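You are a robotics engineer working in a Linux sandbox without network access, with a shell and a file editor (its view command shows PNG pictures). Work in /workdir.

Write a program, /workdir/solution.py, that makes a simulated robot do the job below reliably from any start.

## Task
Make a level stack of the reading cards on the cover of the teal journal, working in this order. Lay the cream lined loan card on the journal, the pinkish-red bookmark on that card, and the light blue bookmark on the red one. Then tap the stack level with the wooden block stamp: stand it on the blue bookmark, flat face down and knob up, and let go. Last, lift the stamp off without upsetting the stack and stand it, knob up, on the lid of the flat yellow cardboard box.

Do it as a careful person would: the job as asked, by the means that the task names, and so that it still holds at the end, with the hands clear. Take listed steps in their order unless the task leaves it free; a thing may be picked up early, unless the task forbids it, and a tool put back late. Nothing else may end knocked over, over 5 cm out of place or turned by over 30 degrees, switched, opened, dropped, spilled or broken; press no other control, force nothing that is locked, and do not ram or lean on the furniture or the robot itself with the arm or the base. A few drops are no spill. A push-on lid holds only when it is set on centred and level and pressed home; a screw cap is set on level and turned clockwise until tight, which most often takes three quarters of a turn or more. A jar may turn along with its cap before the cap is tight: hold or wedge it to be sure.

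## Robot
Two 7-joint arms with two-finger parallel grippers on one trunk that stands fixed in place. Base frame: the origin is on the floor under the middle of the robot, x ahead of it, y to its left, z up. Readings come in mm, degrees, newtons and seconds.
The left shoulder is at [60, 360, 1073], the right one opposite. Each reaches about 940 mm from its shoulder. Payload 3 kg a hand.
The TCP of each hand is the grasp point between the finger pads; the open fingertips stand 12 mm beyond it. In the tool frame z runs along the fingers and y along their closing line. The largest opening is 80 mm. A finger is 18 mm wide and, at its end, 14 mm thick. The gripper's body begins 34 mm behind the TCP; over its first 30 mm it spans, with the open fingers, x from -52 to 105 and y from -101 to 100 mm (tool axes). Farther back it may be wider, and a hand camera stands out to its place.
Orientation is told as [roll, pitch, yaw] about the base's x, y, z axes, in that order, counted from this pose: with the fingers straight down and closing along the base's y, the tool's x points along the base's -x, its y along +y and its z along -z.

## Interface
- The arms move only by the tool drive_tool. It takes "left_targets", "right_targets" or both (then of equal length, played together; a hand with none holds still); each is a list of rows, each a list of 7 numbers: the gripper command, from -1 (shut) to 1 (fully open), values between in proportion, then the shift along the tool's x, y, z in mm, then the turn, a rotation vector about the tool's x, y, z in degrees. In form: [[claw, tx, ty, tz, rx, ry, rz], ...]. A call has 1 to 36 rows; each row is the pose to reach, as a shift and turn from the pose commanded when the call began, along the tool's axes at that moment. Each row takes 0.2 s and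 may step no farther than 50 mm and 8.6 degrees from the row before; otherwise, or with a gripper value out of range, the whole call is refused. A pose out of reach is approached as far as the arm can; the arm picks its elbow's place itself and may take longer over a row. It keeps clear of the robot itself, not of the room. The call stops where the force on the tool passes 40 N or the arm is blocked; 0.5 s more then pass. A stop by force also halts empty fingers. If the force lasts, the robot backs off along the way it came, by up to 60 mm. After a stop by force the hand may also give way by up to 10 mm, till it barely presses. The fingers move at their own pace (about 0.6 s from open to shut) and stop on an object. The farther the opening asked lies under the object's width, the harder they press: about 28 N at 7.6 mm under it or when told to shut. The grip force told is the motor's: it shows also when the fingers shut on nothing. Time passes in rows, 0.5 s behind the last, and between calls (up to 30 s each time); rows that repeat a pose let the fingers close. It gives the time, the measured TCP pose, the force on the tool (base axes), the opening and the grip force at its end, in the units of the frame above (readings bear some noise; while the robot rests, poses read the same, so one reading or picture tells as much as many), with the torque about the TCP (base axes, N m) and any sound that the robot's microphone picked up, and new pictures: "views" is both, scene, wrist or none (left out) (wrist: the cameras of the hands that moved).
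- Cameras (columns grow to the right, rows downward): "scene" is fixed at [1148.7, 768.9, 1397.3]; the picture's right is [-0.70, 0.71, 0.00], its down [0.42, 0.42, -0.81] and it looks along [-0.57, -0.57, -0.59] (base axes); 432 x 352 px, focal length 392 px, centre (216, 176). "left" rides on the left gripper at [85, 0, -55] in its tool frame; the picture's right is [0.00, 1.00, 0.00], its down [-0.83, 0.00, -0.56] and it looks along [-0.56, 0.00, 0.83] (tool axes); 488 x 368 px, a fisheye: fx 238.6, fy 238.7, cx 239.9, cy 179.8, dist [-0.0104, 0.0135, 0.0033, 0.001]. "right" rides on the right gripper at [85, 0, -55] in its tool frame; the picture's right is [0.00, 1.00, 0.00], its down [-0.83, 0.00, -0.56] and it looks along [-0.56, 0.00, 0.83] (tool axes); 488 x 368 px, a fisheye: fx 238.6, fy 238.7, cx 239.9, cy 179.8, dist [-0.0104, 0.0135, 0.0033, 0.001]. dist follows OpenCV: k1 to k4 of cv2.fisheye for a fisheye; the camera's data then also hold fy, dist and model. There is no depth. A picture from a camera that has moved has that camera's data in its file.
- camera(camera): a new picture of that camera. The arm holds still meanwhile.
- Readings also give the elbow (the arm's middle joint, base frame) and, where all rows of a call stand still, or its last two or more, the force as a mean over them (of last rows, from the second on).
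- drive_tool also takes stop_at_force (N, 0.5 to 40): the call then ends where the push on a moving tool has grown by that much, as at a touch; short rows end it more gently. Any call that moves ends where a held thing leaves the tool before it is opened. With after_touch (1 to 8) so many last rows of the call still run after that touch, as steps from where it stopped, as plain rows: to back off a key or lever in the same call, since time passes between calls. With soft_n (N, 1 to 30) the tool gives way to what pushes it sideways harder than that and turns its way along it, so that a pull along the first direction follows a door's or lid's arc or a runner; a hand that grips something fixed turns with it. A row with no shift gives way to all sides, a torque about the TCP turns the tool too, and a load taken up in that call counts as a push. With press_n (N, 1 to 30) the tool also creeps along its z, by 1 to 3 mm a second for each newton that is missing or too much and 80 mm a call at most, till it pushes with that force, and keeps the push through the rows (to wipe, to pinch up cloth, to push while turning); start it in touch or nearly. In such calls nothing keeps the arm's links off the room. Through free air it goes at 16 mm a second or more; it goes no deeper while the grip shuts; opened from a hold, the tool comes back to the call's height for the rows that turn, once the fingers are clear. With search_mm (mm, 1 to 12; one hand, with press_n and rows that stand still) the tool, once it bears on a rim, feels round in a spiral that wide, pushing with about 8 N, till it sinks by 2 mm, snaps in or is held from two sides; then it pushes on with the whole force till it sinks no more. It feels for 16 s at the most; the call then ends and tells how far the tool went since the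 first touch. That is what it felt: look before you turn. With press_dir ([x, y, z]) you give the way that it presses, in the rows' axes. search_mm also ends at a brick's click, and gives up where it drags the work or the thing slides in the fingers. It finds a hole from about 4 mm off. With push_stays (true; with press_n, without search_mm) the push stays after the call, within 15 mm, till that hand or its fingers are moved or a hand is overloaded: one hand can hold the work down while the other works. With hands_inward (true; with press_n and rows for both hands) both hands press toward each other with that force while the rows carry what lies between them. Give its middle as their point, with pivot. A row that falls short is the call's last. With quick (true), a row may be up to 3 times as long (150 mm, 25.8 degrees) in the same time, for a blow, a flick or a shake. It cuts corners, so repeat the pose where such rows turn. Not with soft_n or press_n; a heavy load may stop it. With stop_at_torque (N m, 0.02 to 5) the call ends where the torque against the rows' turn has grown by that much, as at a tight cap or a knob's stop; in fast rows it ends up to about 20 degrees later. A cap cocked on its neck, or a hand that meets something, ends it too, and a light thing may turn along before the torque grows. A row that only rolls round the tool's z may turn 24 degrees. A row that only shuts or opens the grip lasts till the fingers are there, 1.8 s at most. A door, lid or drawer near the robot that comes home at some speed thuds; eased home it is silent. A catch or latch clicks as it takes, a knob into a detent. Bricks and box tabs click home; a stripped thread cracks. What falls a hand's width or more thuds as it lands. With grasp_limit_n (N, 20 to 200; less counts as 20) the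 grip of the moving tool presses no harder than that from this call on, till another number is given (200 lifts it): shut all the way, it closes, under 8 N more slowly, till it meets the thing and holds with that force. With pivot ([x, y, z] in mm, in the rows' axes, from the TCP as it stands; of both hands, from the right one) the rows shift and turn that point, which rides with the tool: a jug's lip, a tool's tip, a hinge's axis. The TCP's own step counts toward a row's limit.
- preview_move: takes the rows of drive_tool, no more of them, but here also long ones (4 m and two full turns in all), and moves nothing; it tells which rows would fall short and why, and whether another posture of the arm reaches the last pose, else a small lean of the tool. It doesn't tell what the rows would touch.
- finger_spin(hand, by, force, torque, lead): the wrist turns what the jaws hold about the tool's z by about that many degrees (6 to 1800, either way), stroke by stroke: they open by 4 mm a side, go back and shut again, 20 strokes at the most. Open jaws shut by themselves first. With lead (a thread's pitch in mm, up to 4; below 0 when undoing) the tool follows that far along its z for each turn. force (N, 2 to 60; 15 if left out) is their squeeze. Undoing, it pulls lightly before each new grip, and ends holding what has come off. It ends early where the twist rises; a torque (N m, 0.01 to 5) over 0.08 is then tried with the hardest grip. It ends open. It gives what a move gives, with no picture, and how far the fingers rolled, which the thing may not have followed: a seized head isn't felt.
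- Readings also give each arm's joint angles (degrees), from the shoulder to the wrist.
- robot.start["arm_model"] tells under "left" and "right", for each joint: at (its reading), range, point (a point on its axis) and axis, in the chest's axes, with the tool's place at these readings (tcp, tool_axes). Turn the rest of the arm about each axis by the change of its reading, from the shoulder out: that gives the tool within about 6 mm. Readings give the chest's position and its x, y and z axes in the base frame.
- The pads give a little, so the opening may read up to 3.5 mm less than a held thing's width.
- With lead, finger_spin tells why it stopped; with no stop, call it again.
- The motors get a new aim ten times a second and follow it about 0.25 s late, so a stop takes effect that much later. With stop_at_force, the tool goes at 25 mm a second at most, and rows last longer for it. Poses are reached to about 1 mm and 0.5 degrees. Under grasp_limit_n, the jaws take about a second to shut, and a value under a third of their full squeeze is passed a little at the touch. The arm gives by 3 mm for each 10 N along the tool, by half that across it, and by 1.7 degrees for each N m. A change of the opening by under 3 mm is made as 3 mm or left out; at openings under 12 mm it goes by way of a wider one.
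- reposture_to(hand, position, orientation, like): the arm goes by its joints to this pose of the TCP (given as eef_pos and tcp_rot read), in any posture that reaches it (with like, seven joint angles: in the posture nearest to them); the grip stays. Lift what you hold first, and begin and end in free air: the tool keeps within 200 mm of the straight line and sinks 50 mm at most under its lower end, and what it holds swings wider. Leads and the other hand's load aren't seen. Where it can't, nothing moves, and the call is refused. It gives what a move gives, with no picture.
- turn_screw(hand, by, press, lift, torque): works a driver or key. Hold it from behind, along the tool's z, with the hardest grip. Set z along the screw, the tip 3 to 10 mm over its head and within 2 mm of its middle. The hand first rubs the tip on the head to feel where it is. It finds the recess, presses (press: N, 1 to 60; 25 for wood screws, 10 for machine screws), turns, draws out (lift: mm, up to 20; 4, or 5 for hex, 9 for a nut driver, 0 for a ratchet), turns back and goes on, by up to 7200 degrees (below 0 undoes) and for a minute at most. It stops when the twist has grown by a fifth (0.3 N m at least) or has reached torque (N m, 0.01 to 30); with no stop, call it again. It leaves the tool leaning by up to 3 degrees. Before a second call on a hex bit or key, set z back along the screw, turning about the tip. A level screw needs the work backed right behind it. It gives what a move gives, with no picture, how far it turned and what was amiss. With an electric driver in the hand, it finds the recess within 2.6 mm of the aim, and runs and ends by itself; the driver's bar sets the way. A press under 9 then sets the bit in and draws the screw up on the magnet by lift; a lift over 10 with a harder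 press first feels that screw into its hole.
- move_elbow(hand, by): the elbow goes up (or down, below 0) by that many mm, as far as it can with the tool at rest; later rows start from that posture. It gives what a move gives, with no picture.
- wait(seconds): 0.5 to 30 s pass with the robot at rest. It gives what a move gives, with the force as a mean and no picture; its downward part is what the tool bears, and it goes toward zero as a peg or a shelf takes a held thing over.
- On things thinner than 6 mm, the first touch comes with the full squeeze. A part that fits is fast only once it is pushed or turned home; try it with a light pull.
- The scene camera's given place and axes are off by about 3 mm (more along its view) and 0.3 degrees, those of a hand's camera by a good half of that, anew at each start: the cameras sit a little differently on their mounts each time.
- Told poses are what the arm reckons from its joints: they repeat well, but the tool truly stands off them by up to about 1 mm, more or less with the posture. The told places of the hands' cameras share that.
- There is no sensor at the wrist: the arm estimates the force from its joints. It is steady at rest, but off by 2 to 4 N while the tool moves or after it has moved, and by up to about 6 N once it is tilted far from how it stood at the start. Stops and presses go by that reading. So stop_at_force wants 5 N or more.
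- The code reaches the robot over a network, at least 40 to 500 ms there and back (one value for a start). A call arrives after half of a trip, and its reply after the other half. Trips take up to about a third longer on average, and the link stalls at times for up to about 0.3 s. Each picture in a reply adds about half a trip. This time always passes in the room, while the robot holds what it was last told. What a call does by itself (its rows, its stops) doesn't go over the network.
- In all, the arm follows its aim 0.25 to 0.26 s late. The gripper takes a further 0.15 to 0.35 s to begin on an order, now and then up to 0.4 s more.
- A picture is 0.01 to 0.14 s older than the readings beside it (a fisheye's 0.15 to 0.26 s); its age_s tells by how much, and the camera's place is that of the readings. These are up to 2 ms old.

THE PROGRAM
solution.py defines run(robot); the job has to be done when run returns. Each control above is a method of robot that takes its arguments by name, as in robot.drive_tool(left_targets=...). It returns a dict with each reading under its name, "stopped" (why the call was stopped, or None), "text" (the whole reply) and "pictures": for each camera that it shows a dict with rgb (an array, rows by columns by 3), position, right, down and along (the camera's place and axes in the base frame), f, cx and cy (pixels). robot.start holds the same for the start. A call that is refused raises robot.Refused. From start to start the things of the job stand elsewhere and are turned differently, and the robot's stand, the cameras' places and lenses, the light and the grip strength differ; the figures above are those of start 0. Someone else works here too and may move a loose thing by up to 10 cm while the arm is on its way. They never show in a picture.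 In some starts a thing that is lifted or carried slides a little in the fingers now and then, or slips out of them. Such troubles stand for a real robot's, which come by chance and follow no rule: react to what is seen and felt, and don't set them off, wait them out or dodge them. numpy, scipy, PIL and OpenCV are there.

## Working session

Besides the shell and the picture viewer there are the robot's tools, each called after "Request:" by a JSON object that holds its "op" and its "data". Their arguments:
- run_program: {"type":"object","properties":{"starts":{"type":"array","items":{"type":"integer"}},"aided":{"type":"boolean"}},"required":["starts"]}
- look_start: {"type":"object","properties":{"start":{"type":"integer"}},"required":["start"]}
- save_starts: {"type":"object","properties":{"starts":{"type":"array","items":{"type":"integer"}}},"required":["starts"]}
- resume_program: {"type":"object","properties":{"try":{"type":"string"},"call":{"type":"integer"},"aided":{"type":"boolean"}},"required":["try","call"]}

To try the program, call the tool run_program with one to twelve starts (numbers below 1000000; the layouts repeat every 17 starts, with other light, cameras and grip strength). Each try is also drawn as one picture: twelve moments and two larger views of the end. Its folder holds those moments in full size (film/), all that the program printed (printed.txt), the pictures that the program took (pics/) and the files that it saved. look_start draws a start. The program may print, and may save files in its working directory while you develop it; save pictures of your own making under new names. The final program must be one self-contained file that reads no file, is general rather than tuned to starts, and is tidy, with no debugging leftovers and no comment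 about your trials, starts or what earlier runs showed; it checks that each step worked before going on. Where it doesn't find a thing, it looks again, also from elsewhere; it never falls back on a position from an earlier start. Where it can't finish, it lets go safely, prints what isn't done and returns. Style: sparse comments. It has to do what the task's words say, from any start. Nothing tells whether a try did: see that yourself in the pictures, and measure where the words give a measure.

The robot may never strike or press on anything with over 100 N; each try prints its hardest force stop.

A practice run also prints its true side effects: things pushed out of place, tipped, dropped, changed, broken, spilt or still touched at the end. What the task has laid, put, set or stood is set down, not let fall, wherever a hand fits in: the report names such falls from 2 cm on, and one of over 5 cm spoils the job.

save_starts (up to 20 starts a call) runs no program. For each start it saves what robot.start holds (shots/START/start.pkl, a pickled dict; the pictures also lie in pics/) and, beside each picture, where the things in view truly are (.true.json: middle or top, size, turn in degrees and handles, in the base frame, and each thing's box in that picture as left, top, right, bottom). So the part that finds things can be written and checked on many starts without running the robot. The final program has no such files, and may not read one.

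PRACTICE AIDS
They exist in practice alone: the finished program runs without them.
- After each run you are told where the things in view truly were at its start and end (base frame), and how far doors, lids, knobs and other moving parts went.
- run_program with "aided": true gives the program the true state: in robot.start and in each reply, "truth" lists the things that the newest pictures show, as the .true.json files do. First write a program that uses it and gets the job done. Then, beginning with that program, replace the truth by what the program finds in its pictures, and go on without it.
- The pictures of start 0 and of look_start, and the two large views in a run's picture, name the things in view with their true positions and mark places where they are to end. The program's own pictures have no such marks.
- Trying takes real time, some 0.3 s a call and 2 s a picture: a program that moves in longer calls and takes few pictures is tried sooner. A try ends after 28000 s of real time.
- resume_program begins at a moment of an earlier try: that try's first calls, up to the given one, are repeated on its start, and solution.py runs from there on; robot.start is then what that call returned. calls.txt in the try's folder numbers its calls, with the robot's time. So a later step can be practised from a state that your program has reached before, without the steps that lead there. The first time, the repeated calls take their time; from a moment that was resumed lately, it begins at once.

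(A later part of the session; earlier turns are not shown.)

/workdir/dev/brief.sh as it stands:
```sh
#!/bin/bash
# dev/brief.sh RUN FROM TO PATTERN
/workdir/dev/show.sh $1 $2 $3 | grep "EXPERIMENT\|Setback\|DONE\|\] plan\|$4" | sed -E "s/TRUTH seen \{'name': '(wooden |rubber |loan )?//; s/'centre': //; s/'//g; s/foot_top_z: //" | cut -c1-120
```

```bash
cd /workdir; cat dev/show.sh; dev/show.sh 025_start9 196 345 | cut -c1-200 | head -120
```

```text
#!/bin/bash
# dev/show.sh RUN FROM TO [grep -v pattern]: compact log between call numbers
f=/workdir/runs/$1/log.txt; [ -f $f ] || f=/workdir/runs/$1/printed.txt
awk -v a=$2 -v b=$3 '{ if (match($0,/^\[[0-9]+/)) n=substr($0,2,RLENGTH-1)+0; if (n>=a && n<=b) print }' $f | grep -v "picture\|${4:-route}" | sed -E "s/np.float64//g; s/  +/ /g; s/\[ /[/g; s/'press_n': /P/; s/'stop_at_force': /S/; s/stopped in row ([0-9]+) \([a-z]+ hand\): the force on the tool changed.*/T\1/; s/ [0-9]+s\]/]/; s/\.0?([] ,])/\1/g" | cut -c1-170
[196] flat journal 0.87 1 [691.8 -29.3 760.3] 63.9 
[196] flat journal 0.75 1 [691.8 -29.3 760.3] 63.9 
[196] flat red 0.99 1 [689 -17.3 778.6] 64.3 
[196] flat red 0.87 1 [689 -17.3 778.6] 64.3 
[196] DONE 2
[196] plan blue left 8.6 [-3 0 14 180 -15 0] 52 [689 -17 782] 64
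[197] l 11 [602.3 -227.9 841.3 -147.9 -15 -0.1] gap 51.8 F [-1 1 1] q [39 69 26 48 -42 69 -83] 
[198] flat blue 1.01 1 [623.2 -214 760.3] 32.1 
[198] flat blue 0.89 1 [623.2 -214 760.3] 32.1 
[198] plan blue left 8 [-40 0 12 180 0 0] 52 [689 -17 782] 64
[199] l 7 [590.2 -235.6 843.1 -147.9 -0.1 0.2] gap 51.8 F [-1 1 0] q [34 71 33 45 -33 71 -90] 
[200] flat blue 0.99 1 [623.8 -213.8 760.3] 32 
[200] flat blue 0.87 1 [623.8 -213.8 760.3] 32 
[201] l 1 [589.7 -235.7 826.9 -147.9 -0 0 ] gap 51.8 F [-1 1 0] q [35 73 32 44 -33 70 -90] 
[202] l 10 {S6} [589.1 -234.4 778.2 -147.9 -0.1 0 ] gap 51.8 F [0 1 1] q [36 78 31 40 -33 67 -91] 
[203] l 8 {S5} [590.3 -235.1 772.6 -147.9 -0.1 0 ] gap 51.8 F [-1 1 1] q [37 80 31 37 -33 68 -91] T7
[204] l 1 [589.5 -235.3 772.3 -147.9 -0.1 0 ] gap 51.8 F [-1 1 1] q [37 80 31 38 -33 68 -91] 
[205] l 5 [590.1 -234.9 772.7 -147.9 0.3 -0.1] gap 34.8 F [-1 1 0] q [37 80 31 38 -33 68 -92] 
[206] l 4 [590.3 -234.4 797.2 -147.9 0.3 -0.1] gap 34.8 F [0 2 0] q [36 76 31 41 -32 68 -91] 
[207] l 19 [636.6 -108 812.6 -40.4 0.2 0 ] gap 34.8 F [-1 0 0] q [28 55 15 75 -16 52 6] 
[208] l 18 [677.2 6.1 812.6 56 0.1 0.1] gap 34.8 F [-1 -1 0] q [31 48 -2 86 2 46 85] 
[209] l 5 [677.2 6.1 812.6 56 0.1 0.1] gap 49.7 F [-1 -1 0] q [31 48 -2 86 2 46 85] 
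[209] TRUTH dropped card [688, -18, 778] -116 tilt 0
[209] TRUTH dropped mark [688, -18, 780] -116 tilt 0
[209] TRUTH dropped mark [656, -26, 782] 57 tilt 7
[210] Setback: EXPERIMENT blue
[211] l 5 [677.2 6.1 812.6 56 0.1 0.1] gap 59.7 F [-1 -1 0] q [31 48 -2 86 2 46 85] 
[212] l 6 [677.2 5.9 862.9 56 0.1 0.1] gap 59.7 F [-1 1 0] q [31 43 -2 87 2 51 85] 
[213] l 6 [676.9 6.3 912.1 56 0.1 0.1] gap 59.7 F [-1 0 0] q [32 38 -2 86 1 56 85] 
[214] l 12 [534.9 316 993.2 25.2 0.3 0 ] gap 59.7 F [0 0 0] q [14 -6 -8 138 -1 48 32] 
[215] l 11 [419.5 570.3 1059.8 -0 -0.2 0 ] gap 59.7 F [-1 1 0] q [0 -25 -28 143 -13 60 -19] 
[215] left reposture [419.9 569.3 1059.8 0 0.2 0.1] [-29 -22 -1 144 -0 58 -30] like [-30 -22 -0 143 -0 59 -30] None
[216] l 5 [420.3 569.6 1060.2 0 0.2 0.1] gap 79.9 F [-1 1 0] q [-29 -22 -1 144 0 58 -30] 
[217] l 10 [520.1 199.7 1090.1 0.2 -0.2 -0.2] gap 79.9 F [-1 0 -1] q [-11 -13 28 128 7 63 14] 
[219] l 6 [689.7 140.4 1050.2 -0.1 0 0.2] gap 79.9 F [0 0 1] q [-7 25 32 92 -14 68 27] 
[221] l 6 [689.7 339.6 1049.3 -0.1 0.1 -0.2] gap 79.9 F [-1 1 0] q [-21 17 26 102 -8 63 7] 
[223] l 6 [640.1 540.4 1050.3 -0.2 0.1 -0.1] gap 79.9 F [0 -1 0] q [-34 12 18 107 -4 62 -15] 
[225] l 6 [420.1 568.3 1061.1 0.4 -0.1 0.3] gap 79.9 F [0 0 0] q [-42 -23 12 143 5 59 -34] 
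[227] r 10 [520.4 -199.7 1090.5 0 -0 0 ] gap 79.9 F [0 1 -1] q [-21 -14 38 128 10 64 12] 
[229] r 6 [690.2 -139.7 1048.8 0 -0.1 0 ] gap 79.9 F [-1 1 0] q [-14 27 40 91 -19 68 30] 
[231] r 6 [689.2 -340.7 1050.7 0 -0 0.1] gap 79.9 F [-2 1 1] q [-30 18 36 102 -12 64 9] 
[233] r 6 [640.2 -539.5 1050.2 0 -0 0 ] gap 79.9 F [0 0 1] q [-45 13 30 107 -7 62 -12] 
[235] r 6 [420.6 -570 1060 0 0.1 0 ] gap 79.9 F [-2 2 -1] q [-53 -24 22 143 10 59 -38] 
[237] flat box 0.88 1 [624.4 -473.3 760.3] 14.3 
[237] flat box 0.76 1 [624.4 -473.3 760.3] 14.3 
[237] flat journal 0.69 0.88 [689.3 -30.7 760.3] 63.9 
[237] flat journal 0.57 0.88 [689.1 -30.9 760.3] 63.8 
[237] stamp 0.48 [736 307 820.3 0 0 175 ]
[237] fallen stamp 0.5 [737.5 307 818.3 -6 2 182 ]
[237] flat blue 0.5 0.49 [657.8 -29.2 760.3] 54.9 
[237] flat blue 0.72 0.79 [662.7 -32.2 760.3] 54.7 
[237] flat blue 0.8 0.88 [657.5 -31.1 760.3] 55.1 
[237] flat blue 0.75 0.9 [654.1 -42.6 760.3] 54.3 
[237] flat blue 0.45 0.78 [619.9 -106.6 760.3] 63.2 
[237] flat blue 0.43 0.79 [886.8 -197.7 760.3] 72.6 
[237] flat blue 0.54 0.62 [672.2 -60.2 760.3] 56.7 
[237] flat blue 0.77 0.91 [663 -23.8 760.3] 55.6 
[237] flat blue 0.8 0.91 [654.4 -26 760.3] 56.2 
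[237] flat blue 0.82 0.91 [653.6 -12.7 760.3] 57.2 
[237] flat blue 0.5 0.57 [686.8 38.4 760.3] 56.6 
[237] flat blue 0.85 0.95 [656.2 0.7 760.3] 57.7 
[237] flat blue 0.52 0.6 [695.4 62 760.3] 57.1 
[237] flat blue 0.84 0.93 [666.2 0.4 760.3] 60.9 
[237] flat blue 0.79 0.94 [653.1 -27 781.6] 58.1 
[237] flat red 0.74 0.7 [687.1 -19.8 778.6] 65.6 
[237] flat red 0.62 0.7 [687.1 -19.8 778.6] 65.6 
[237] plan blue left 27.7 [-43 0 14 180 -15 0] 52 [687 -20 782] 66
[238] l 13 [528.3 215.7 953.5 -66.2 -8 0.2] gap 79.9 F [-1 1 0] q [-18 3 36 134 -10 50 -40] 
[239] l 12 [618.5 -79 862.2 -122.2 -14.8 -0.3] gap 79.9 F [-1 1 0] q [16 50 35 82 -46 65 -57] 
[240] l 5 [619.2 -79.7 862.3 -122.2 -14.8 -0.3] gap 51.8 F [-1 1 0] q [16 51 35 82 -46 65 -57] 
[241] flat blue 0.99 1 [657.6 -24.8 781.6] 56.4 
[241] flat blue 0.87 1 [657.6 -24.8 781.6] 56.4 
[241] plan blue left 1.4 [0 0 12 180 0 0] 52 [687 -20 782] 66
[242] l 7 [657.7 -24.8 864.2 -123.6 -0.1 0.1] gap 51.8 F [-1 0 -1] q [2 51 41 85 -37 57 -71] 
[243] flat blue 0.99 0.98 [657.3 -24.5 781.6] 56.4 
[243] flat blue 0.87 0.98 [657.3 -24.4 781.6] 56.4 
[244] l 1 [657.3 -24.8 849 -123.7 -0.1 0 ] gap 51.8 F [-1 0 1] q [2 52 40 85 -38 56 -71] 
[245] l 10 {S6} [657.3 -24.1 799.2 -123.6 -0.1 -0.1] gap 51.8 F [0 1 1] q [3 58 38 84 -41 53 -70] 
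[246] l 8 {S5} [657.7 -24.9 793.7 -123.6 -0.1 0.3] gap 51.8 F [0 1 0] q [4 58 38 84 -41 52 -70] T7
[247] l 1 [657.5 -23.6 794.7 -123.6 0.3 -0.1] gap 51.8 F [0 1 0] q [3 58 38 84 -41 53 -70] 
[248] l 5 [657.5 -23.8 794.9 -123.6 0.3 -0.1] gap 0 F [0 0 0] q [3 58 38 84 -41 53 -70] 
[248] Setback: the fingers missed the blue
[249] l 5 [657.5 -23.8 794.8 -123.6 0.3 -0.1] gap 59.9 F [0 0 0] q [3 58 38 84 -41 53 -70] 
[250] l 5 [657.1 -24 844.3 -123.6 0.3 -0.1] gap 59.9 F [-2 1 1] q [2 53 40 85 -38 56 -71] 
[251] l 6 [656.7 -24.6 894.8 -123.7 0.3 -0.1] gap 59.9 F [0 1 0] q [1 49 42 85 -36 60 -72] 
[252] l 13 [526.5 299.8 984.1 -56.1 0.5 0.2] gap 59.9 F [-1 0 0] q [-36 -9 43 140 9 46 -55] 
[253] l 12 [419.8 569.5 1062 -0.1 -0.2 0.2] gap 59.9 F [-2 1 1] q [-56 -24 25 143 11 60 -40] 
[253] left reposture [420.1 569.9 1060 -0.1 -0 -0.2] [-30 -22 -0 143 0 59 -30] like [-30 -22 -0 143 -0 59 -30] None
[254] l 5 [420 569.8 1059.9 -0.1 -0 -0.2] gap 79.9 F [0 1 1] q [-30 -22 0 143 0 59 -30] 
[255] l 9 [485.6 244.5 1099.1 0.2 -0.1 0.2] gap 79.9 F [-1 1 0] q [-12 -22 25 135 10 65 7] 
[257] l 6 [654.7 185.2 1060.2 -0.2 0.2 0.1] gap 79.9 F [0 1 0] q [-10 14 30 103 -8 64 22] 
[259] l 6 [654.5 385.7 1059.4 0.1 -0.2 -0.2] gap 79.9 F [-1 1 1] q [-22 9 21 109 -4 62 0] 
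[261] l 6 [605.2 584.4 1060.3 0 0.2 0.3] gap 79.9 F [-1 0 0] q [-33 8 11 111 -2 62 -21] 
[263] l 6 [420.5 569.6 1060.1 -0.2 0.2 -0.2] gap 79.9 F [0 0 1] q [-42 -22 11 143 5 59 -34] 
[265] r 9 [484.2 -244.3 1100.1 0 -0 0 ] gap 79.9 F [-1 2 1] q [-38 -30 47 134 23 69 -4] 
[267] r 6 [655.7 -186 1058.9 0 -0.3 -0.2] gap 79.9 F [-2 1 0] q [-35 23 58 102 -21 67 30] 
[269] r 6 [654.4 -384.4 1059.2 0.1 0.3 0.2] gap 79.9 F [-2 0 1] q [-58 16 60 109 -15 63 8] 
[271] r 6 [604.8 -585.3 1060.9 -0.3 -0.1 0.1] gap 79.9 F [-2 1 0] q [-74 13 55 110 -12 63 -14] 
[273] r 6 [420.2 -570.7 1059.8 0.1 0.1 -0.1] gap 79.9 F [-2 1 1] q [-74 -29 41 143 21 62 -48] 
[274] right reposture [420.1 -569.8 1060 0.2 0.3 0 ] [-30 -22 -0 144 0 58 -30] like [-30 -22 -0 143 -0 59 -30] None
[275] flat box 0.89 1 [624.5 -473 760.3] 14.2 
[275] flat box 0.77 1 [624.5 -473 760.3] 14.2 
[275] flat journal 0.58 0.66 [691.6 -32 760.3] 65.4 
[275] flat journal 0.54 0.49 [922.7 -20.2 760.3] 86.3 
[275] flat journal 0.46 0.66 [691.5 -32.3 760.3] 65.4 
[275] flat journal 0.59 0.82 [689.2 -30.7 760.3] 63.6 
[275] flat journal 0.48 0.92 [683.5 -27.7 760.3] 59.9 
[275] flat journal 0.65 0.69 [689 -30.2 760.3] 63.6 
[275] flat journal 0.67 0.96 [940.1 -27.9 760.3] -2.2 
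[275] flat journal 0.6 0.48 [921.7 -17.7 760.3] 87.2 
[275] flat journal 0.53 0.69 [689 -30.3 760.3] 63.6 
[275] flat journal 0.59 0.83 [687.3 -31.9 760.3] 63.8 
[275] flat journal 0.61 0.47 [920.5 -17.8 760.3] 87.5 
[275] flat journal 0.47 0.83 [687.3 -31.8 760.3] 63.8 
[275] flat journal 0.62 0.15 [902.2 -8.8 760.3] 87.8 
[275] flat journal 0.49 0.05 [930.9 -9.8 760.3] 2.6 
[275] flat journal 0.44 0.17 [980.8 -26.9 760.3] 83.6 
[275] flat journal 0.67 0.24 [890.6 -4.7 760.3] 81.3 
[275] flat journal 0.55 0.27 [897.2 -24.3 760.3] 162.1 
[275] flat journal 0.52 0.16 [897.1 3.9 760.3] 31.7 
```

```bash
cd /workdir; dev/show.sh 025_start9 275 345 | grep -v "^\[[0-9]*\] [lr] [0-9]* \[[0-9. -]* 10[0-9][0-9]\." | grep -v "flat .* 0\.[0-5][0-9]* [01]" | cut -c1-140 | head -90; ls runs/025_start9 | head; cat dev/looks.py | head -30
```

```text
[275] flat box 0.89 1 [624.5 -473 760.3] 14.2 
[275] flat box 0.77 1 [624.5 -473 760.3] 14.2 
[275] flat journal 0.65 0.69 [689 -30.2 760.3] 63.6 
[275] flat journal 0.67 0.96 [940.1 -27.9 760.3] -2.2 
[275] flat journal 0.6 0.48 [921.7 -17.7 760.3] 87.2 
[275] flat journal 0.61 0.47 [920.5 -17.8 760.3] 87.5 
[275] flat journal 0.62 0.15 [902.2 -8.8 760.3] 87.8 
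[275] flat journal 0.67 0.24 [890.6 -4.7 760.3] 81.3 
[275] flat journal 0.6 0.66 [693.7 -32.6 760.3] 64 
[275] flat journal 0.64 0.44 [904.9 -21.6 760.3] 87.2 
[275] flat journal 0.61 0.44 [923 -41.3 760.3] -2.4 
[275] flat journal 0.64 0.67 [692.3 -33.8 760.3] 64 
[275] flat journal 0.66 0.8 [942.9 -41.8 760.3] 177.8 
[275] flat journal 0.61 0.63 [924.6 -22 760.3] 87.9 
[275] flat journal 0.62 0.68 [693.9 -29.9 760.3] 64.2 
[275] flat journal 0.7 0.58 [923.1 -47.5 760.3] 88.8 
[275] flat journal 0.64 0.56 [695.2 -26 760.3] 63.7 
[275] flat journal 0.61 0.41 [923.1 -44.9 760.3] 88.2 
[275] stamp 0.5 [735.5 307.5 820.3 0 0 0 ]
[275] fallen stamp 0.5 [736.5 307.5 818.8 -3 2 183 ]
[275] flat blue 0.71 0.74 [635.6 -19.3 781.6] 60.5 
[275] flat blue 0.8 0.92 [637 -15.5 778.6] 60.5 
[275] flat red 0.95 1 [687.1 -20.6 778.6] 63.7 
[275] flat red 0.83 1 [687.1 -20.6 778.6] 63.7 
[275] plan blue right 9 [0 0 15 90 0 0] 20 [589 12 779] 60
[276] r 15 [536.9 -271.8 952.8 80.9 -0.2 0.4] gap 79.9 F [0 1 1] q [-3 0 13 138 0 43 -70] 
[277] r 14 [637.4 -15.2 866.1 150.3 -0 -0.3] gap 79.9 F [0 1 2] q [11 38 23 98 -19 47 -108] 
[278] r 5 [637.2 -15.1 865.8 150.3 -0 -0.3] gap 20.5 F [0 1 2] q [11 38 23 98 -19 47 -108] 
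[279] flat blue 0.95 1 [639.7 -11.4 778.6] 60.4 
[279] flat blue 0.83 1 [639.7 -11.4 778.6] 60.4 
[279] plan blue right 4.8 [0 0 15 90 0 0] 80 [589 12 779] 60
[280] r 5 [637.2 -15.1 865.8 150.3 -0 -0.3] gap 79.9 F [0 1 1] q [11 38 23 98 -19 47 -108] 
[281] r 1 [640.2 -11.8 848.2 150.8 0.1 -0.1] gap 79.9 F [-2 2 2] q [12 41 22 97 -20 46 -108] 
[282] r 10 {S6} [639.6 -11.1 800.3 150.3 0.1 -0.1] gap 79.9 F [-1 2 0] q [13 46 20 96 -22 42 -106] 
[283] r 9 {S5} [640.3 -11.5 793.6 150.2 -0.3 0.1] gap 79.9 F [0 2 2] q [13 46 20 95 -22 42 -106] T8
[284] r 3 {P7} [640.1 -11.3 793.4 150.2 -0.4 0 ] gap 79.9 F [-2 1 6] q [13 46 20 95 -22 42 -106] 
[285] r 17 {P7, S20} [590.6 10.9 775.1 150.4 -0.1 -0 ] gap 79.9 F [1 -1 7] q [16 45 20 102 -24 37 -101] 
[286] r 2 [588.1 11.4 786.4 150.4 0.1 0.2] gap 79.9 F [-2 1 -2] q [16 43 21 103 -23 38 -101] 
[287] r 5 [591.3 10.5 845.1 150.4 0.1 0.2] gap 79.9 F [-1 1 0] q [13 37 24 104 -20 43 -103] 
[288] flat blue 0.73 0.44 [602.1 -6.4 778.6] 68 
[288] flat blue 0.89 1 [595.8 6.7 760.3] 65.1 
[289] r 7 [560.3 10.6 925.1 150.4 0.1 0.2] gap 79.9 F [-1 0 1] q [10 25 28 110 -16 49 -104] 
[291] r 7 [541.2 120.1 975.5 150.4 0.1 0.2] gap 79.9 F [-1 0 0] q [20 32 30 93 -17 60 -96] 
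[293] r 11 [542 -99.6 974.4 150.5 -0 0 ] gap 79.9 F [-3 2 -1] q [0 8 29 125 -5 48 -119] 
[294] flat journal 0.69 0.53 [691.8 -25.8 760.3] 64.8 
[294] flat journal 0.6 0.54 [695 -27.3 760.3] 65.2 
[295] r 9 [590.5 10.8 845.2 150.5 -0 0 ] gap 79.9 F [-2 1 1] q [13 37 23 104 -20 43 -103] 
[295] Setback: not found: journal
[296] r 6 [591.4 10.3 895.6 150.5 -0 0 ] gap 79.9 F [-1 0 -2] q [12 32 26 104 -18 48 -104] 
[297] r 6 [591.4 10.5 945.3 150.4 0.1 0 ] gap 79.9 F [-1 1 1] q [10 28 27 103 -15 53 -106] 
[300] l 8 [449.5 289.8 1110.5 0 0.1 0.1] gap 79.9 F [0 1 1] q [-26 -34 32 141 18 70 -6] 
[310] r 8 [450.3 -289.6 1110.3 0.1 -0 0 ] gap 79.9 F [0 1 0] q [-15 -31 22 141 12 68 0] 
[320] flat box 0.87 0.99 [624.9 -472.8 760.3] 14.3 
[320] flat box 0.75 0.99 [624.9 -472.8 760.3] 14.3 
[320] flat journal 0.68 0.62 [690.8 -32.4 760.3] 65.7 
[320] flat journal 0.67 0.67 [689.1 -31.4 760.3] 63.5 
[320] flat journal 0.73 0.69 [688.3 -30.5 760.3] 63.9 
[320] flat journal 0.64 0.69 [688.3 -30.6 760.3] 63.9 
[320] flat journal 0.69 0.68 [687.3 -31.9 760.3] 63.7 
[320] flat journal 0.63 0.15 [902.4 -7.8 760.3] 86.8 
[320] flat journal 0.71 0.28 [897 -6.5 760.3] 87.1 
[320] flat journal 0.63 0.29 [899.3 -26.4 760.3] 155.3 
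[320] flat journal 0.69 0.65 [695.3 -30.7 760.3] 63.8 
[320] flat journal 0.61 0.65 [695.4 -30.5 760.3] 63.8 
[320] flat journal 0.73 0.71 [692.7 -33.5 760.3] 64 
[320] flat journal 0.68 0.71 [692.7 -33.4 760.3] 64 
[320] flat journal 0.66 0.73 [923.4 -21.9 760.3] 87.8 
[320] flat journal 0.63 0.86 [941.5 -41.7 760.3] 177.8 
[320] flat journal 0.75 0.7 [695.3 -28.4 760.3] 63.8 
[320] flat journal 0.7 0.69 [695.2 -28.4 760.3] 63.8 
[320] flat journal 0.67 0.62 [923.4 -46.4 760.3] 88.4 
[320] flat journal 0.85 0.45 [688.1 -40.5 760.3] 63.1 
[320] flat journal 0.77 0.62 [696.4 -24.3 760.3] 63.5 
[320] flat journal 0.67 0.45 [697.1 -25.8 760.3] 63.5 
[320] stamp 0.58 [735 307.5 820.3 0 0 1 ]
[320] flat blue 1 0.99 [592.1 3.4 760.3] 66.7 
[320] flat blue 0.88 0.99 [592.1 3.4 760.3] 66.7 
[320] flat red 0.65 0.7 [638.4 21.8 778.6] 64.7 
[320] flat red 0.65 0.59 [640.4 22.6 778.6] 68.7 
[320] flat red 0.62 0.68 [636.3 14.8 778.6] 66.2 
[320] flat red 0.65 0.6 [630.4 7.7 777.8] 65.1 
[320] flat red 0.86 0.97 [626.7 12.3 777.8] 65.2 
[320] flat red 0.68 0.61 [624.3 19.2 777.8] 65.3 
[320] flat red 0.86 0.92 [628.5 0.3 777.8] 64.7 
[320] flat red 0.79 0.78 [631.5 1.4 777.8] 68 
[320] flat red 0.66 0.71 [631.2 -2.4 777.8] 70.2 
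[320] flat red 0.81 0.8 [629.6 -1.4 777.8] 66.5 
[320] flat red 0.66 0.73 [632.7 3.3 760.3] 66 
[320] plan red right 34.4 [-106 4 12 270 0 0] 20 [702 159 760] 66
[321] r 19 [583.6 -90.7 841.7 -23.7 -0 -0.3] gap 79.9 F [-2 2 2] q [-4 31 31 118 -26 38 68] 
calls.txt
film
film.png
log.txt
look002.pkl
look004.pkl
look006.pkl
look008.pkl
look010.pkl
look012.pkl
import sys,pickle,numpy as np
from PIL import Image
ims=[]
for a in sys.argv[1:]:
    if '_' in a: run=a
    else: ims.append(Image.fromarray(np.asarray(pickle.load(open(f'/workdir/runs/{run}/look{int(a):03d}.pkl','rb'))['picture']['rgb'])))
c=min(3,len(ims)); S=Image.new('RGB',(488*c,368*((len(ims)+c-1)//c)))
for k,i in enumerate(ims): S.paste(i,(488*(k%c),368*(k//c)))
S.save('/workdir/dev/o.png')
```

```bash
cd /workdir; cat src/b_vision.py
```

```text
# ---------------------------------------------------------------- seeing

def likeness(name, tint):
    """How much a colour is that of the named thing. Colours are log ratios against the desk's wood."""
    light, rg, gb = np.moveaxis(tint, -1, 0)
    if name == 'desk':
        return ramp(abs(rg), .09, .05) * ramp(gb, -.15, -.10) * ramp(gb, .19, .13) * ramp(light, -.9, -.7)
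    if name == 'bare':
        return likeness('desk', tint) * ramp(light, -.42, -.28)
    if name == 'stamp':
        return ramp(rg, -.08, -.04) * ramp(rg, .24, .17) * ramp(gb, -.16, -.09) * ramp(gb, .8, .62)
    if name == 'rubber':
        return ramp(rg, .25, .5)
    if name == 'card':
        return (ramp(rg + gb, -.14, -.23) * ramp(rg + gb, -.58, -.46) * ramp(rg, -.04, -.08)
                * ramp(gb, -.04, -.10) * ramp(light, -.25, -.05))
    if name == 'red':
        return ramp(rg - gb, .15, .35) * ramp(rg, 0, .08) * ramp(gb, -.05, -.15)
    if name == 'blue':
        return ramp(rg + gb, -.42, -.56) * ramp(rg - gb, -.2, -.08) * ramp(rg, -.1, -.18) * ramp(light, -.75, -.5)
    if name == 'box':
        return likeness('yellow', tint) * ramp(light, -.75, -.55) * ramp(gb, .95, .7)
    if name == 'glare':
        return ramp(rg, -.04, -.08) * ramp(rg, -.3, -.2) * ramp(light, -.25, -.05)
    if name == 'yellow':
        return ramp(gb - rg, .05, .15) * ramp(gb - 4.5 * rg, .2, .33) * ramp(rg, -.3, -.2) * ramp(light, -1.6, -1.3)
    return ramp(rg, -.22, -.36) * ramp(gb - rg, .03, .15) * ramp(light, .1, -.1)


def read_pixels(image, pixels):
    flat = pixels.reshape(-1, 2).clip(-9, 9999).astype(np.float32)
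    padded = np.pad(flat, ((0, -len(flat) % 1024), (0, 0))).reshape(-1, 1024, 2)
    values = cv2.remap(image, padded, None, cv2.INTER_LINEAR).reshape(-1, image.shape[2])
    return values[:len(flat)].reshape(*pixels.shape[:-1], -1)


class View:
    """One picture, with the hand that carries the camera and its load masked out."""

    def __init__(self, picture, tool=None, load=None):
        self.picture = picture
        self.eye = np.asarray(picture['position'], float)
        self.axes = np.array([picture['right'], picture['down'], picture['along']], float)
        log = np.log(cv2.GaussianBlur(np.asarray(picture['rgb'], np.float32), (0, 0), 0.6) + 8)
        self.tint = np.dstack([log.mean(2), log[..., 0] - log[..., 1], log[..., 1] - log[..., 2],
                               self.free_pixels(log.shape[:2], tool, load)]).astype(np.float32)
        tint, seen = self.sample(ground(540, 860, -700, 700, 760, 6))
        wood = seen & (abs(tint[..., 1] - .15) < .11) & (abs(tint[..., 2] - .25) < .19)
        self.tint[..., :3] -= np.median(tint[wood], 0) if wood.sum() > 40 else (5.1, .15, .25)

    def free_pixels(self, shape, tool, load):
        free = np.ones(shape, np.uint8)
        if tool is None:
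            return free
        rows, cols = np.indices(shape)
        free[np.hypot(cols - self.picture['cx'], rows - self.picture['cy']) > 1.05 * self.picture['f']] = 0
        free[rows > self.picture['cy'] + 0.5 * self.picture['f']] = 0
        at, frame, gap = tool
        parts = [at + corners((-12, 12), side * (gap / 2 + np.array(y)), z) @ frame.T
                 for side in (-1, 1) for y, z in (((-1, 16), (-16, 14)), ((0, 30), (-40, -6)))]
        for part in parts + ([] if load is None else [load]):
            free *= self.outside(part)
        return cv2.erode(free, np.ones((3, 3), np.uint8))

    def outside(self, points):
        hull = cv2.convexHull(self.pixels(points).clip(-2000, 2000).astype(np.int32))
        return cv2.fillConvexPoly(np.ones(np.shape(self.picture['rgb'])[:2], np.uint8), hull, 0)

    def without(self, points):
        view = deepcopy(self)
        view.tint[..., 3] *= self.outside(points)
        return view

    def pixels(self, points):
        camera = self.picture
        local = (points - self.eye) @ self.axes.T
        if camera.get('model') == 'fisheye':
            radius = np.maximum(norm(local[..., :2]), 1e-6)
            angle = np.arctan2(radius, local[..., 2])
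            scale = angle * np.polyval([*camera['dist'][::-1], 1], angle ** 2) / radius
        else:
            scale = 1 / np.maximum(local[..., 2], 1e-3)
        focal = camera['f'], camera.get('fy', camera['f'])
        return local[..., :2] * scale[..., None] * focal + (camera['cx'] - .5, camera['cy'] - .5)

    def sample(self, points):
        """The colours seen at these points, and whether they are in view at all."""
        values = read_pixels(self.tint, self.pixels(points))
        return values[..., :3], values[..., 3] > .99

    @cached_property
    def edges(self):
        """Each pixel's edge direction as a doubled angle; its length nears one where it stands out locally."""
        across, down = (cv2.Sobel(self.tint[..., :3], -1, *order) * (1, 1.5, 1.5) for order in ((1, 0), (0, 1)))
        squared = ((down - 1j * across) ** 2).sum(2)
        field = cv2.GaussianBlur(np.dstack([squared.real, squared.imag]), (0, 0), .8)
        usual = .15 * cv2.GaussianBlur(abs(squared), (0, 0), 3) + np.median(abs(squared))
        return (field / (norm(field) + usual + 1e-9)[..., None]).astype(np.float32)

    def along_edges(self, points, directions):
        """How well edges in the picture run along these directions at these points, from -1 to 1."""
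        pixels = self.pixels(points)
        way = ((self.pixels(points + directions) - pixels) @ (1, 1j)) ** 2
        return (read_pixels(self.edges, pixels) @ (1, -1j) * way).real / (abs(way) + 1e-9)

    def passes(self, points, centres):
        """How far the lines of sight to the points (centre, point, 3) pass from the centres."""
        return norm(np.cross((centres - self.eye)[:, None], points - self.eye)) / norm(points - self.eye)

    def weight(self, points):
        return (300 / np.maximum(norm(points - self.eye), 150)) ** 2


def ground(x0, x1, y0, y1, z, step):
    x, y = np.meshgrid(np.arange(x0, x1, step), np.arange(y0, y1, step), indexing='ij')
    return np.dstack([x, y, np.full(x.shape, z)]).astype(float)


def square(middle, reach):
    return np.repeat(middle[:2], 2) + (-reach, reach, -reach, reach)


def blend(views, points, measure):
    """A measure of colour averaged over the views, nearer ones counting more, and where any view sees."""
    total = weights = 0
    for view in views:
        tint, seen = view.sample(points)
        weight = seen * view.weight(points)
        total, weights = total + weight * measure(tint), weights + weight
    return total / np.maximum(weights, 1e-6), weights > 0


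def desk_level(views):
    """The height at which the views agree best on the pattern of the desk's top."""
    def agreement(z):
        points = ground(560, 820, -600, 600, z, 4)
        total = squares = 0
        for view in views:
            tint, seen = view.sample(points)
            fine = (cv2.GaussianBlur(tint, (0, 0), .7) - cv2.GaussianBlur(tint, (0, 0), 2)) * (1, 3, 3)
            fine = np.tanh(fine / .05) * ndimage.binary_erosion(seen, iterations=4)[..., None]
            total, squares = total + fine, squares + fine ** 2
        return (total ** 2).sum() / squares.sum()
    rough = max(np.arange(680., 841, 8), key=agreement)
    return max(rough + np.arange(-6, 7), key=agreement)


def find_edge(views, level):
    """The desk's front edge as a point on it and the heading that leads in from it, or None."""
    origin, step, width, front_face = np.array([560., 0, level]), 3, 5, 4
    inward, along = np.arange(-200, 201, step), np.arange(-600, 601, 15)
    best, edge = .25, None
    for angle in np.arange(-16, 16.1, .5):
        points = origin + inward[:, None, None] * unit(angle) + along[None, :, None] * unit(angle + 90)
        wood, seen = blend(views, points, lambda tint: likeness('desk', tint))
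        mean = ndimage.uniform_filter1d(wood, width, 0)
        seen = ndimage.minimum_filter1d(seen, width, 0)
        both = seen[width:] & seen[:-width]
        rise = ((mean[width:] - mean[:-width]) * both).sum(1) / np.maximum(both.sum(1), len(along) / 4)
        if rise.max() > best:
            depth = inward[rise.argmax()] + step * width / 2 + front_face
            best, edge = rise.max(), (origin + depth * unit(angle), angle)
    dbg('edge', best, edge)  #DBG
    return edge


def face_likeness(name, tint):
    """The thing's own colour, or less surely one that may lie over it."""
    covers = {'journal': ('card', 'red', 'blue'), 'box': ('glare',)}.get(name, ())
    return np.max([likeness(name, tint)] + [.6 * likeness(cover, tint) for cover in covers], 0)


def outline_likeness(name, tint):
    if name == 'journal':
        return np.maximum(likeness(name, tint), .6 * (1 - likeness('stamp', tint)))
    return np.maximum(face_likeness(name, tint), likeness('yellow' if name == 'box' else name, tint))


def fit_outline(views, thing, roll=0):
    """Move the thing, rolled up onto a long edge by this much, onto its outline in the views.
    Also gives the share of the outline that agrees."""
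    border, outward = rim(thing.size, 6)
    turn = Rotation.from_euler('x', roll, degrees=True)
    border = turn.apply(border)
    border[:, 2] -= border[:, 2].min()
    share, step, width = 0, .5, 5
    for reach in (10, 7, 6):
        offsets = np.arange(-reach - step * width, reach + step * width + .1, step)
        rows, shifts, weights, visible, slack = [], [], [], [], []
        points, normals = thing.world(border), outward @ thing.axes
        for view in views:
            far_side = ((view.eye - points) * normals).sum(1) < 0
            edge = points + np.where(far_side | (thing.size[2] < 5), thing.size[2], 0)[:, None] * UP
            tint, seen = view.sample(edge[:, None] + normals[:, None] * offsets[:, None])
            mean = ndimage.uniform_filter1d(outline_likeness(thing.name, tint), width, 1)
            drop = (mean[:, :-width] - mean[:, width:])[:, width // 2:-(width // 2)]
            peak = drop.max(1)
            crest = np.maximum(drop - .8 * peak[:, None], 0) + 1e-9
            places = (offsets[:-width] + step * width / 2)[width // 2:-(width // 2)]
            shifts.append((crest * places).sum(1) / crest.sum(1))
            slack.append(1 + norm(edge - view.eye) / 100 + thing.size[2] / 15)
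            face_on = not roll or thing.local(view.eye) @ turn.apply(UP) > .3 * norm(view.eye - thing.at)
            visible.append(seen.all(1) * view.weight(edge) * face_on)
            weights.append(visible[-1] * (peak > .25))
            rows.append(np.column_stack([normals[:, :2], np.cross(points - thing.at, normals)[:, 2] / 50]))
        rows, shifts, weights = np.vstack(rows), np.concatenate(shifts), np.concatenate(weights)
        change = np.zeros(3)
        for scale in (reach, reach / 2, 1.5, 1.5):
            robust = rows.T * weights / (1 + ((shifts - rows @ change) / scale) ** 2) ** 2
            change = np.linalg.solve(robust @ rows + .02 * np.eye(3), robust @ shifts)
        thing = Thing(thing.name, thing.at + (*change[:2], 0), thing.yaw + np.degrees(change[2] / 50))
        agreeing = weights * (abs(shifts - rows @ change) < np.concatenate(slack))
        covered = (np.sum(visible, 0) > 0).mean()
        share = agreeing.sum() / max(np.sum(visible), 1e-6) * ramp(covered, .15, .4)
    return thing, share


def guess_flat(views, name, window, level, expected):
    """The likeliest places by colour alone, and the expected one, each with a score."""
    length, width, height = SIZE[name]
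    step, ring = 3, 9
    half = int(np.hypot(length, width) / 2 / step) + 5
    points = ground(*(window + half * step * np.array([-1, 1, -1, 1])), level + height, step)
    like, seen = blend(views, points, lambda tint: face_likeness(name, tint))
    cells = np.mgrid[-half:half + 1, -half:half + 1].transpose(1, 2, 0) * step

    def mean_under(mask):
        kernel = (mask / mask.sum()).astype(np.float32)
        total, part = (cv2.matchTemplate(a.astype(np.float32), kernel, cv2.TM_CCORR) for a in (like, seen))
        return total / (.75 * part + .25)

    def around(thing, mm, degrees):
        return (abs(wrap(yaws - thing.yaw)) < degrees)[:, None, None] & (norm(places - thing.at) < mm)
    places, yaws, scores = points[half:-half, half:-half] - height * UP, np.arange(0, 180, 6), []
    for yaw in yaws:
        out = np.maximum(abs(cells @ unit(yaw)[:2]) - length / 2, abs(cells @ unit(yaw + 90)[:2]) - width / 2)
        scores.append(mean_under(out < -1) - mean_under((out > 2) & (out < 2 + ring)))
    scores = np.array(scores)
    if expected:
        unmoved = scores[around(expected, 6, 6)].max(initial=0)
        yield unmoved + .12, expected
        scores[scores < unmoved] = 0
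    for _ in range(3):
        turn, row, column = np.unravel_index(scores.argmax(), scores.shape)
        guess = Thing(name, places[row, column], yaws[turn])
        yield scores.max(), guess
        scores[around(guess, length / 2, 45)] = 0


def match_flat(views, name, window, level, expected, rolls=(0,)):
    best, match = .53, None
    for (score, guess), roll in product(guess_flat(views, name, window, level, expected), rolls):
        score += abs(roll) / 400
        if score > .42:
            thing, share = fit_outline(views, guess, roll)
            dbg('flat', name, round(float(score), 2), round(float(share), 2), thing.at.round(1), round(thing.yaw, 1), roll or '')  #DBG
            if np.sqrt(score) * share > best:
                best, match = np.sqrt(score) * share, thing
    return match


def find_flat(views, name, window, level, expected=None, roll=0):
    """The flat thing that lies at this level somewhere in the window (x0, x1, y0, y1), or None.
    Glare may spoil some of the views, so two single ones that agree will also do."""
    thing = match_flat(views, name, window, level, expected, {roll, -roll})
    if thing or roll or len(views) == 1:
        return thing
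    singles = [(view, match_flat([view], name, window, level, expected)) for view in views]
    for (view, one), (other_view, other) in combinations(singles, 2):
        if one and other and one.agrees(other, 8):
            return fit_outline([view, other_view], one)[0]
    return None


def spine_side(views, journal):
    """The views without the open side of the journal, where the rise of the cover hides a card."""
    halves = [journal.world(corners(np.linspace(-75, 75, 16), side * np.linspace(5, 85, 17), journal.size[2:]))
              for side in (-1, 1)]
    hidden = min(halves, key=lambda half: blend(views, half, lambda tint: likeness('card', tint))[0].mean())
    return [view.without(hidden) for view in views]


def knob_fit(view, ball, axes, with_neck=True):
    """Evidence in one view for the stamp's ball and neck in each pose, and its weight."""
    axis, ray = axes[:, None, 2], (ball - view.eye)[:, None] / norm(ball - view.eye)[:, None, None]
    across = np.cross(axis, ray)
    across /= norm(across)[..., None] + 1e-9
    angles = np.radians(np.linspace(-140, 140, 17))[:, None]
    outward = np.sin(angles) * across + np.cos(angles) * np.cross(ray, across)
    agreement = view.along_edges(ball[:, None] + KNOB_RADIUS * outward, np.cross(ray, outward))
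    used, inner = np.ones(agreement.shape), ball[:, None] + .7 * KNOB_RADIUS * outward[:, ::2]
    if with_neck:
        sides, depths = corners((-NECK_RADIUS, NECK_RADIUS), (33, 27, 21, 15)).T[..., None]
        stem = ball[:, None] - depths * axis
        neck = stem + sides * across
        agreement = np.hstack([agreement, view.along_edges(neck, axis)])
        used, inner = np.hstack([used, view.passes(neck, ball) > KNOB_RADIUS]), np.hstack([inner, stem[:, :3]])
    tint, seen = view.sample(inner)
    fit = np.average(agreement, 1, used) - .5 * (1 - likeness('stamp', tint).mean(1))
    return fit, seen.all(1) * view.weight(ball)


def block_fit(view, ball, axes):
    """The same for the edges and faces of the stamp's block."""
    middle, half = (11 - KNOB_HEIGHT) * UP, (BLOCK - UP) / 2
    edges = np.array([(middle + half * (one + other + share * np.cross(one, other)), one, other)
                      for one, other in combinations(np.vstack([np.eye(3), -np.eye(3)]), 2)
                      for share in np.linspace(-.85, .85, int(abs(np.cross(one, other)) @ BLOCK / 6))])
    points, normals = ball[:, None] + edges[:, 0] @ axes, edges[:, 1:] @ axes[:, None]
    facing = ((view.eye - points)[:, :, None] * normals).sum(3) > .25 * norm(view.eye - points)[..., None]
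    used = facing.any(2)
    for depth, radius in ((0, KNOB_RADIUS), (18, NECK_RADIUS), (29, NECK_RADIUS)):
        used &= view.passes(points, ball - depth * axes[:, 2]) > radius + 1
    agreement = view.along_edges(points, np.cross(normals[:, :, 0], normals[:, :, 1]))
    tint, seen = view.sample(points[:, :, None] - 6 * normals[:, :, ::-1])
    colour = np.where(edges[:, 1:, 2] < 0, likeness('rubber', tint), likeness('stamp', tint))
    fit = (agreement * used).sum(1) / (used.sum(1) + 1) - .5 * (1 - np.average(colour, (1, 2), facing))
    return fit, (seen.mean((1, 2)) > .6) * view.weight(ball)


def find_stamp(views, balls, possible=None):
    """The best fit of the stamp with its ball near one of these points: its score, and the ball's place with
    the stamp's yaw, tilt and roll. It stands, unless a test is given for the poses in which it may have fallen."""
    def over_views(fit, tries):
        total, weights = np.zeros((2, len(tries)))
        axes = stamp_axes(tries[:, 3:])
        for view in views:
            near = view.sample(tries[:, :3])[1] & (view.weight(tries[:, :3]) > .3)
            if near.any():
                value, weight = fit(view, tries[near, :3], axes[near])
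                total[near] += value * weight
                weights[near] += weight
        return total / (weights + .15)

    def best_of(tries, changes, count, fits=(knob_fit, block_fit)):
        tries = np.unique((tries[:, None] + corners(*changes)).reshape(-1, 6), axis=0)
        if fallen and knob_fit in fits:
            tries = tries[possible(tries)]
        scores = np.hstack([np.mean([over_views(fit, tries[i:i + 5000]) for fit in fits], 0)
                            for i in range(0, len(tries), 5000)] + [[]])
        return tries[np.argsort(-scores)[:count]], scores.max(initial=0)
    fallen, same = possible is not None, [(0,)]
    if len(balls):
        balls = balls[blend(views, balls, lambda tint: likeness('stamp', tint))[0] > .5]
    tries = best_of(np.pad(balls, ((0, 0), (0, 3))), same * 6, 1000 if fallen else 200,
                    [partial(knob_fit, with_neck=not fallen)])[0]
    if fallen:
        tries = best_of(tries, same * 3 + [range(0, 360, 15), range(15, 121, 15), (90,)], 1000, [knob_fit])[0]
    tries = best_of(tries, same * 5 + [range(0, 180, 15 if fallen else 10)], 12)[0]
    for step, count in ((2, 12),) * fallen + ((2, 6), (1, 3), (1, 1), (.5, 1)):
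        tries, score = best_of(tries, [sorted({-size * step, 0, size * step}) for size in
                                       ((1, 1, 1, 2, 2, 2) if fallen else (1, 1, 0, 0, 0, 2))], count)
    dbg('fallen stamp' if fallen else 'stamp', round(score, 2), tries.ravel().round(1))  #DBG
    return score, tries.ravel()


class Clutter:
    """How high the other things on the desk may be: space through which bare desk is seen is empty."""
    WINDOW, STEP, KNOWN, TALL = (420, 1140, -900, 900), 6, 150, 360

    def __init__(self, views, level, edge, things):
        self.level = level
        base = ground(*self.WINDOW, level, self.STEP)
        inside = (base - edge[0]) @ unit(edge[1])
        rises = np.arange(0, self.KNOWN, self.STEP)
        height = np.full(inside.shape, self.TALL)
        height[inside < 10] = 0
        for rise in rises:
            open_cells = height == self.TALL
            points = base[open_cells] + rise * UP
            votes = np.zeros(len(points))
            for view in views:
                tint, seen = view.sample(points)
                hits = view.eye + (points - view.eye) * (view.eye[2] - level) / (view.eye[2] - level - rise)
                bare = likeness('bare', tint)
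                for thing in things:
                    if thing.size[2] < 5:
                        bare[thing.distance(hits) < 8] = 1
                votes += seen * bare * ((hits - edge[0]) @ unit(edge[1]) > 0)
            height[open_cells] = np.where(votes > 1.3, rise, self.TALL)
        for thing in things:
            height[thing.distance(base + UP) < 13] = 0
        self.height = ndimage.grey_opening(height, size=(2, 2))
        rises = np.arange(0, self.TALL + 60, self.STEP)
        from_tall = self.STEP * ndimage.distance_transform_edt(self.height < self.TALL)
        overhang = 55 * ramp(rises, 60, 120) * (rises < self.TALL)
        solid = (self.height[..., None] > rises) | (from_tall[..., None] < overhang)
        self.field = ((ndimage.distance_transform_edt(~solid) - ndimage.distance_transform_edt(solid) - .5)
                      * self.STEP).astype(np.float32)

    def distance(self, points):
        cells = (points - (self.WINDOW[0], self.WINDOW[2], self.level)) / self.STEP
        return ndimage.map_coordinates(self.field, np.moveaxis(cells, -1, 0), order=1, mode='nearest')
```

```bash
cd /workdir; python dev/looks.py 025_start9 243 279 288 290 292 294; dev/brief.sh 025_start13 0 420 TRUTH | cut -c1-160 | head -60
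```

```text
[26] plan card left 1.4 [0 0 13 270 0 0] 80 [530 633 759] 6
[38] plan card left 1.6 [-25 0 13 270 0 0] 20 [467 613 759] 9
[68] DONE 1
[68] plan red left 2.4 [0 0 12 180 0 0] 52 [615 193 778] 97
[71] plan red left 1.9 [0 0 12 180 0 0] 52 [615 193 778] 97
[79] TRUTH dropped card [616, 195, 778] 98 tilt 0
[79] TRUTH dropped mark [634, 250, 780] 118 tilt 0
[79] TRUTH dropped mark [750, -124, 761] -172 tilt 0
[80] Setback: EXPERIMENT red
[106] plan red left 15.3 [-43 0 14 180 -15 0] 52 [614 192 778] 97
[120] TRUTH dropped card [616, 195, 778] 98 tilt 0
[120] TRUTH dropped mark [652, 217, 780] 114 tilt 3
[120] TRUTH dropped mark [750, -124, 761] -172 tilt 0
[121] Setback: EXPERIMENT red
[147] plan red left 11.9 [43 0 14 0 -15 0] 52 [614 191 778] 97
[151] plan red left 6.4 [43 0 14 0 -15 0] 52 [614 191 778] 97
[166] DONE 2
[166] plan blue left 8.9 [-43 0 14 180 -15 0] 52 [618 191 781] 277
[170] plan blue left 8.8 [-43 0 14 180 -15 0] 52 [618 191 781] 277
[177] Setback: the blue slipped from the fingers
[204] plan blue right 10.3 [0 0 12 0 0 0] 52 [614 190 781] 97
[207] plan blue right 2.4 [0 0 12 0 0 0] 52 [614 190 781] 97
[215] TRUTH dropped card [616, 195, 778] 98 tilt 0
[215] TRUTH dropped mark [617, 191, 780] 97 tilt 0
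[215] TRUTH dropped mark [592, 219, 783] -99 tilt 6
[216] Setback: EXPERIMENT blue
[243] plan blue left 10.6 [0 0 12 180 0 0] 52 [613 189 781] 97
[246] plan blue left 5.1 [0 0 12 180 0 0] 52 [613 189 781] 97
[251] Setback: the fingers missed the blue
[293] Setback: not found: card
[334] Setback: not found: card
[375] Setback: not found: card
[416] Setback: not found: card
```

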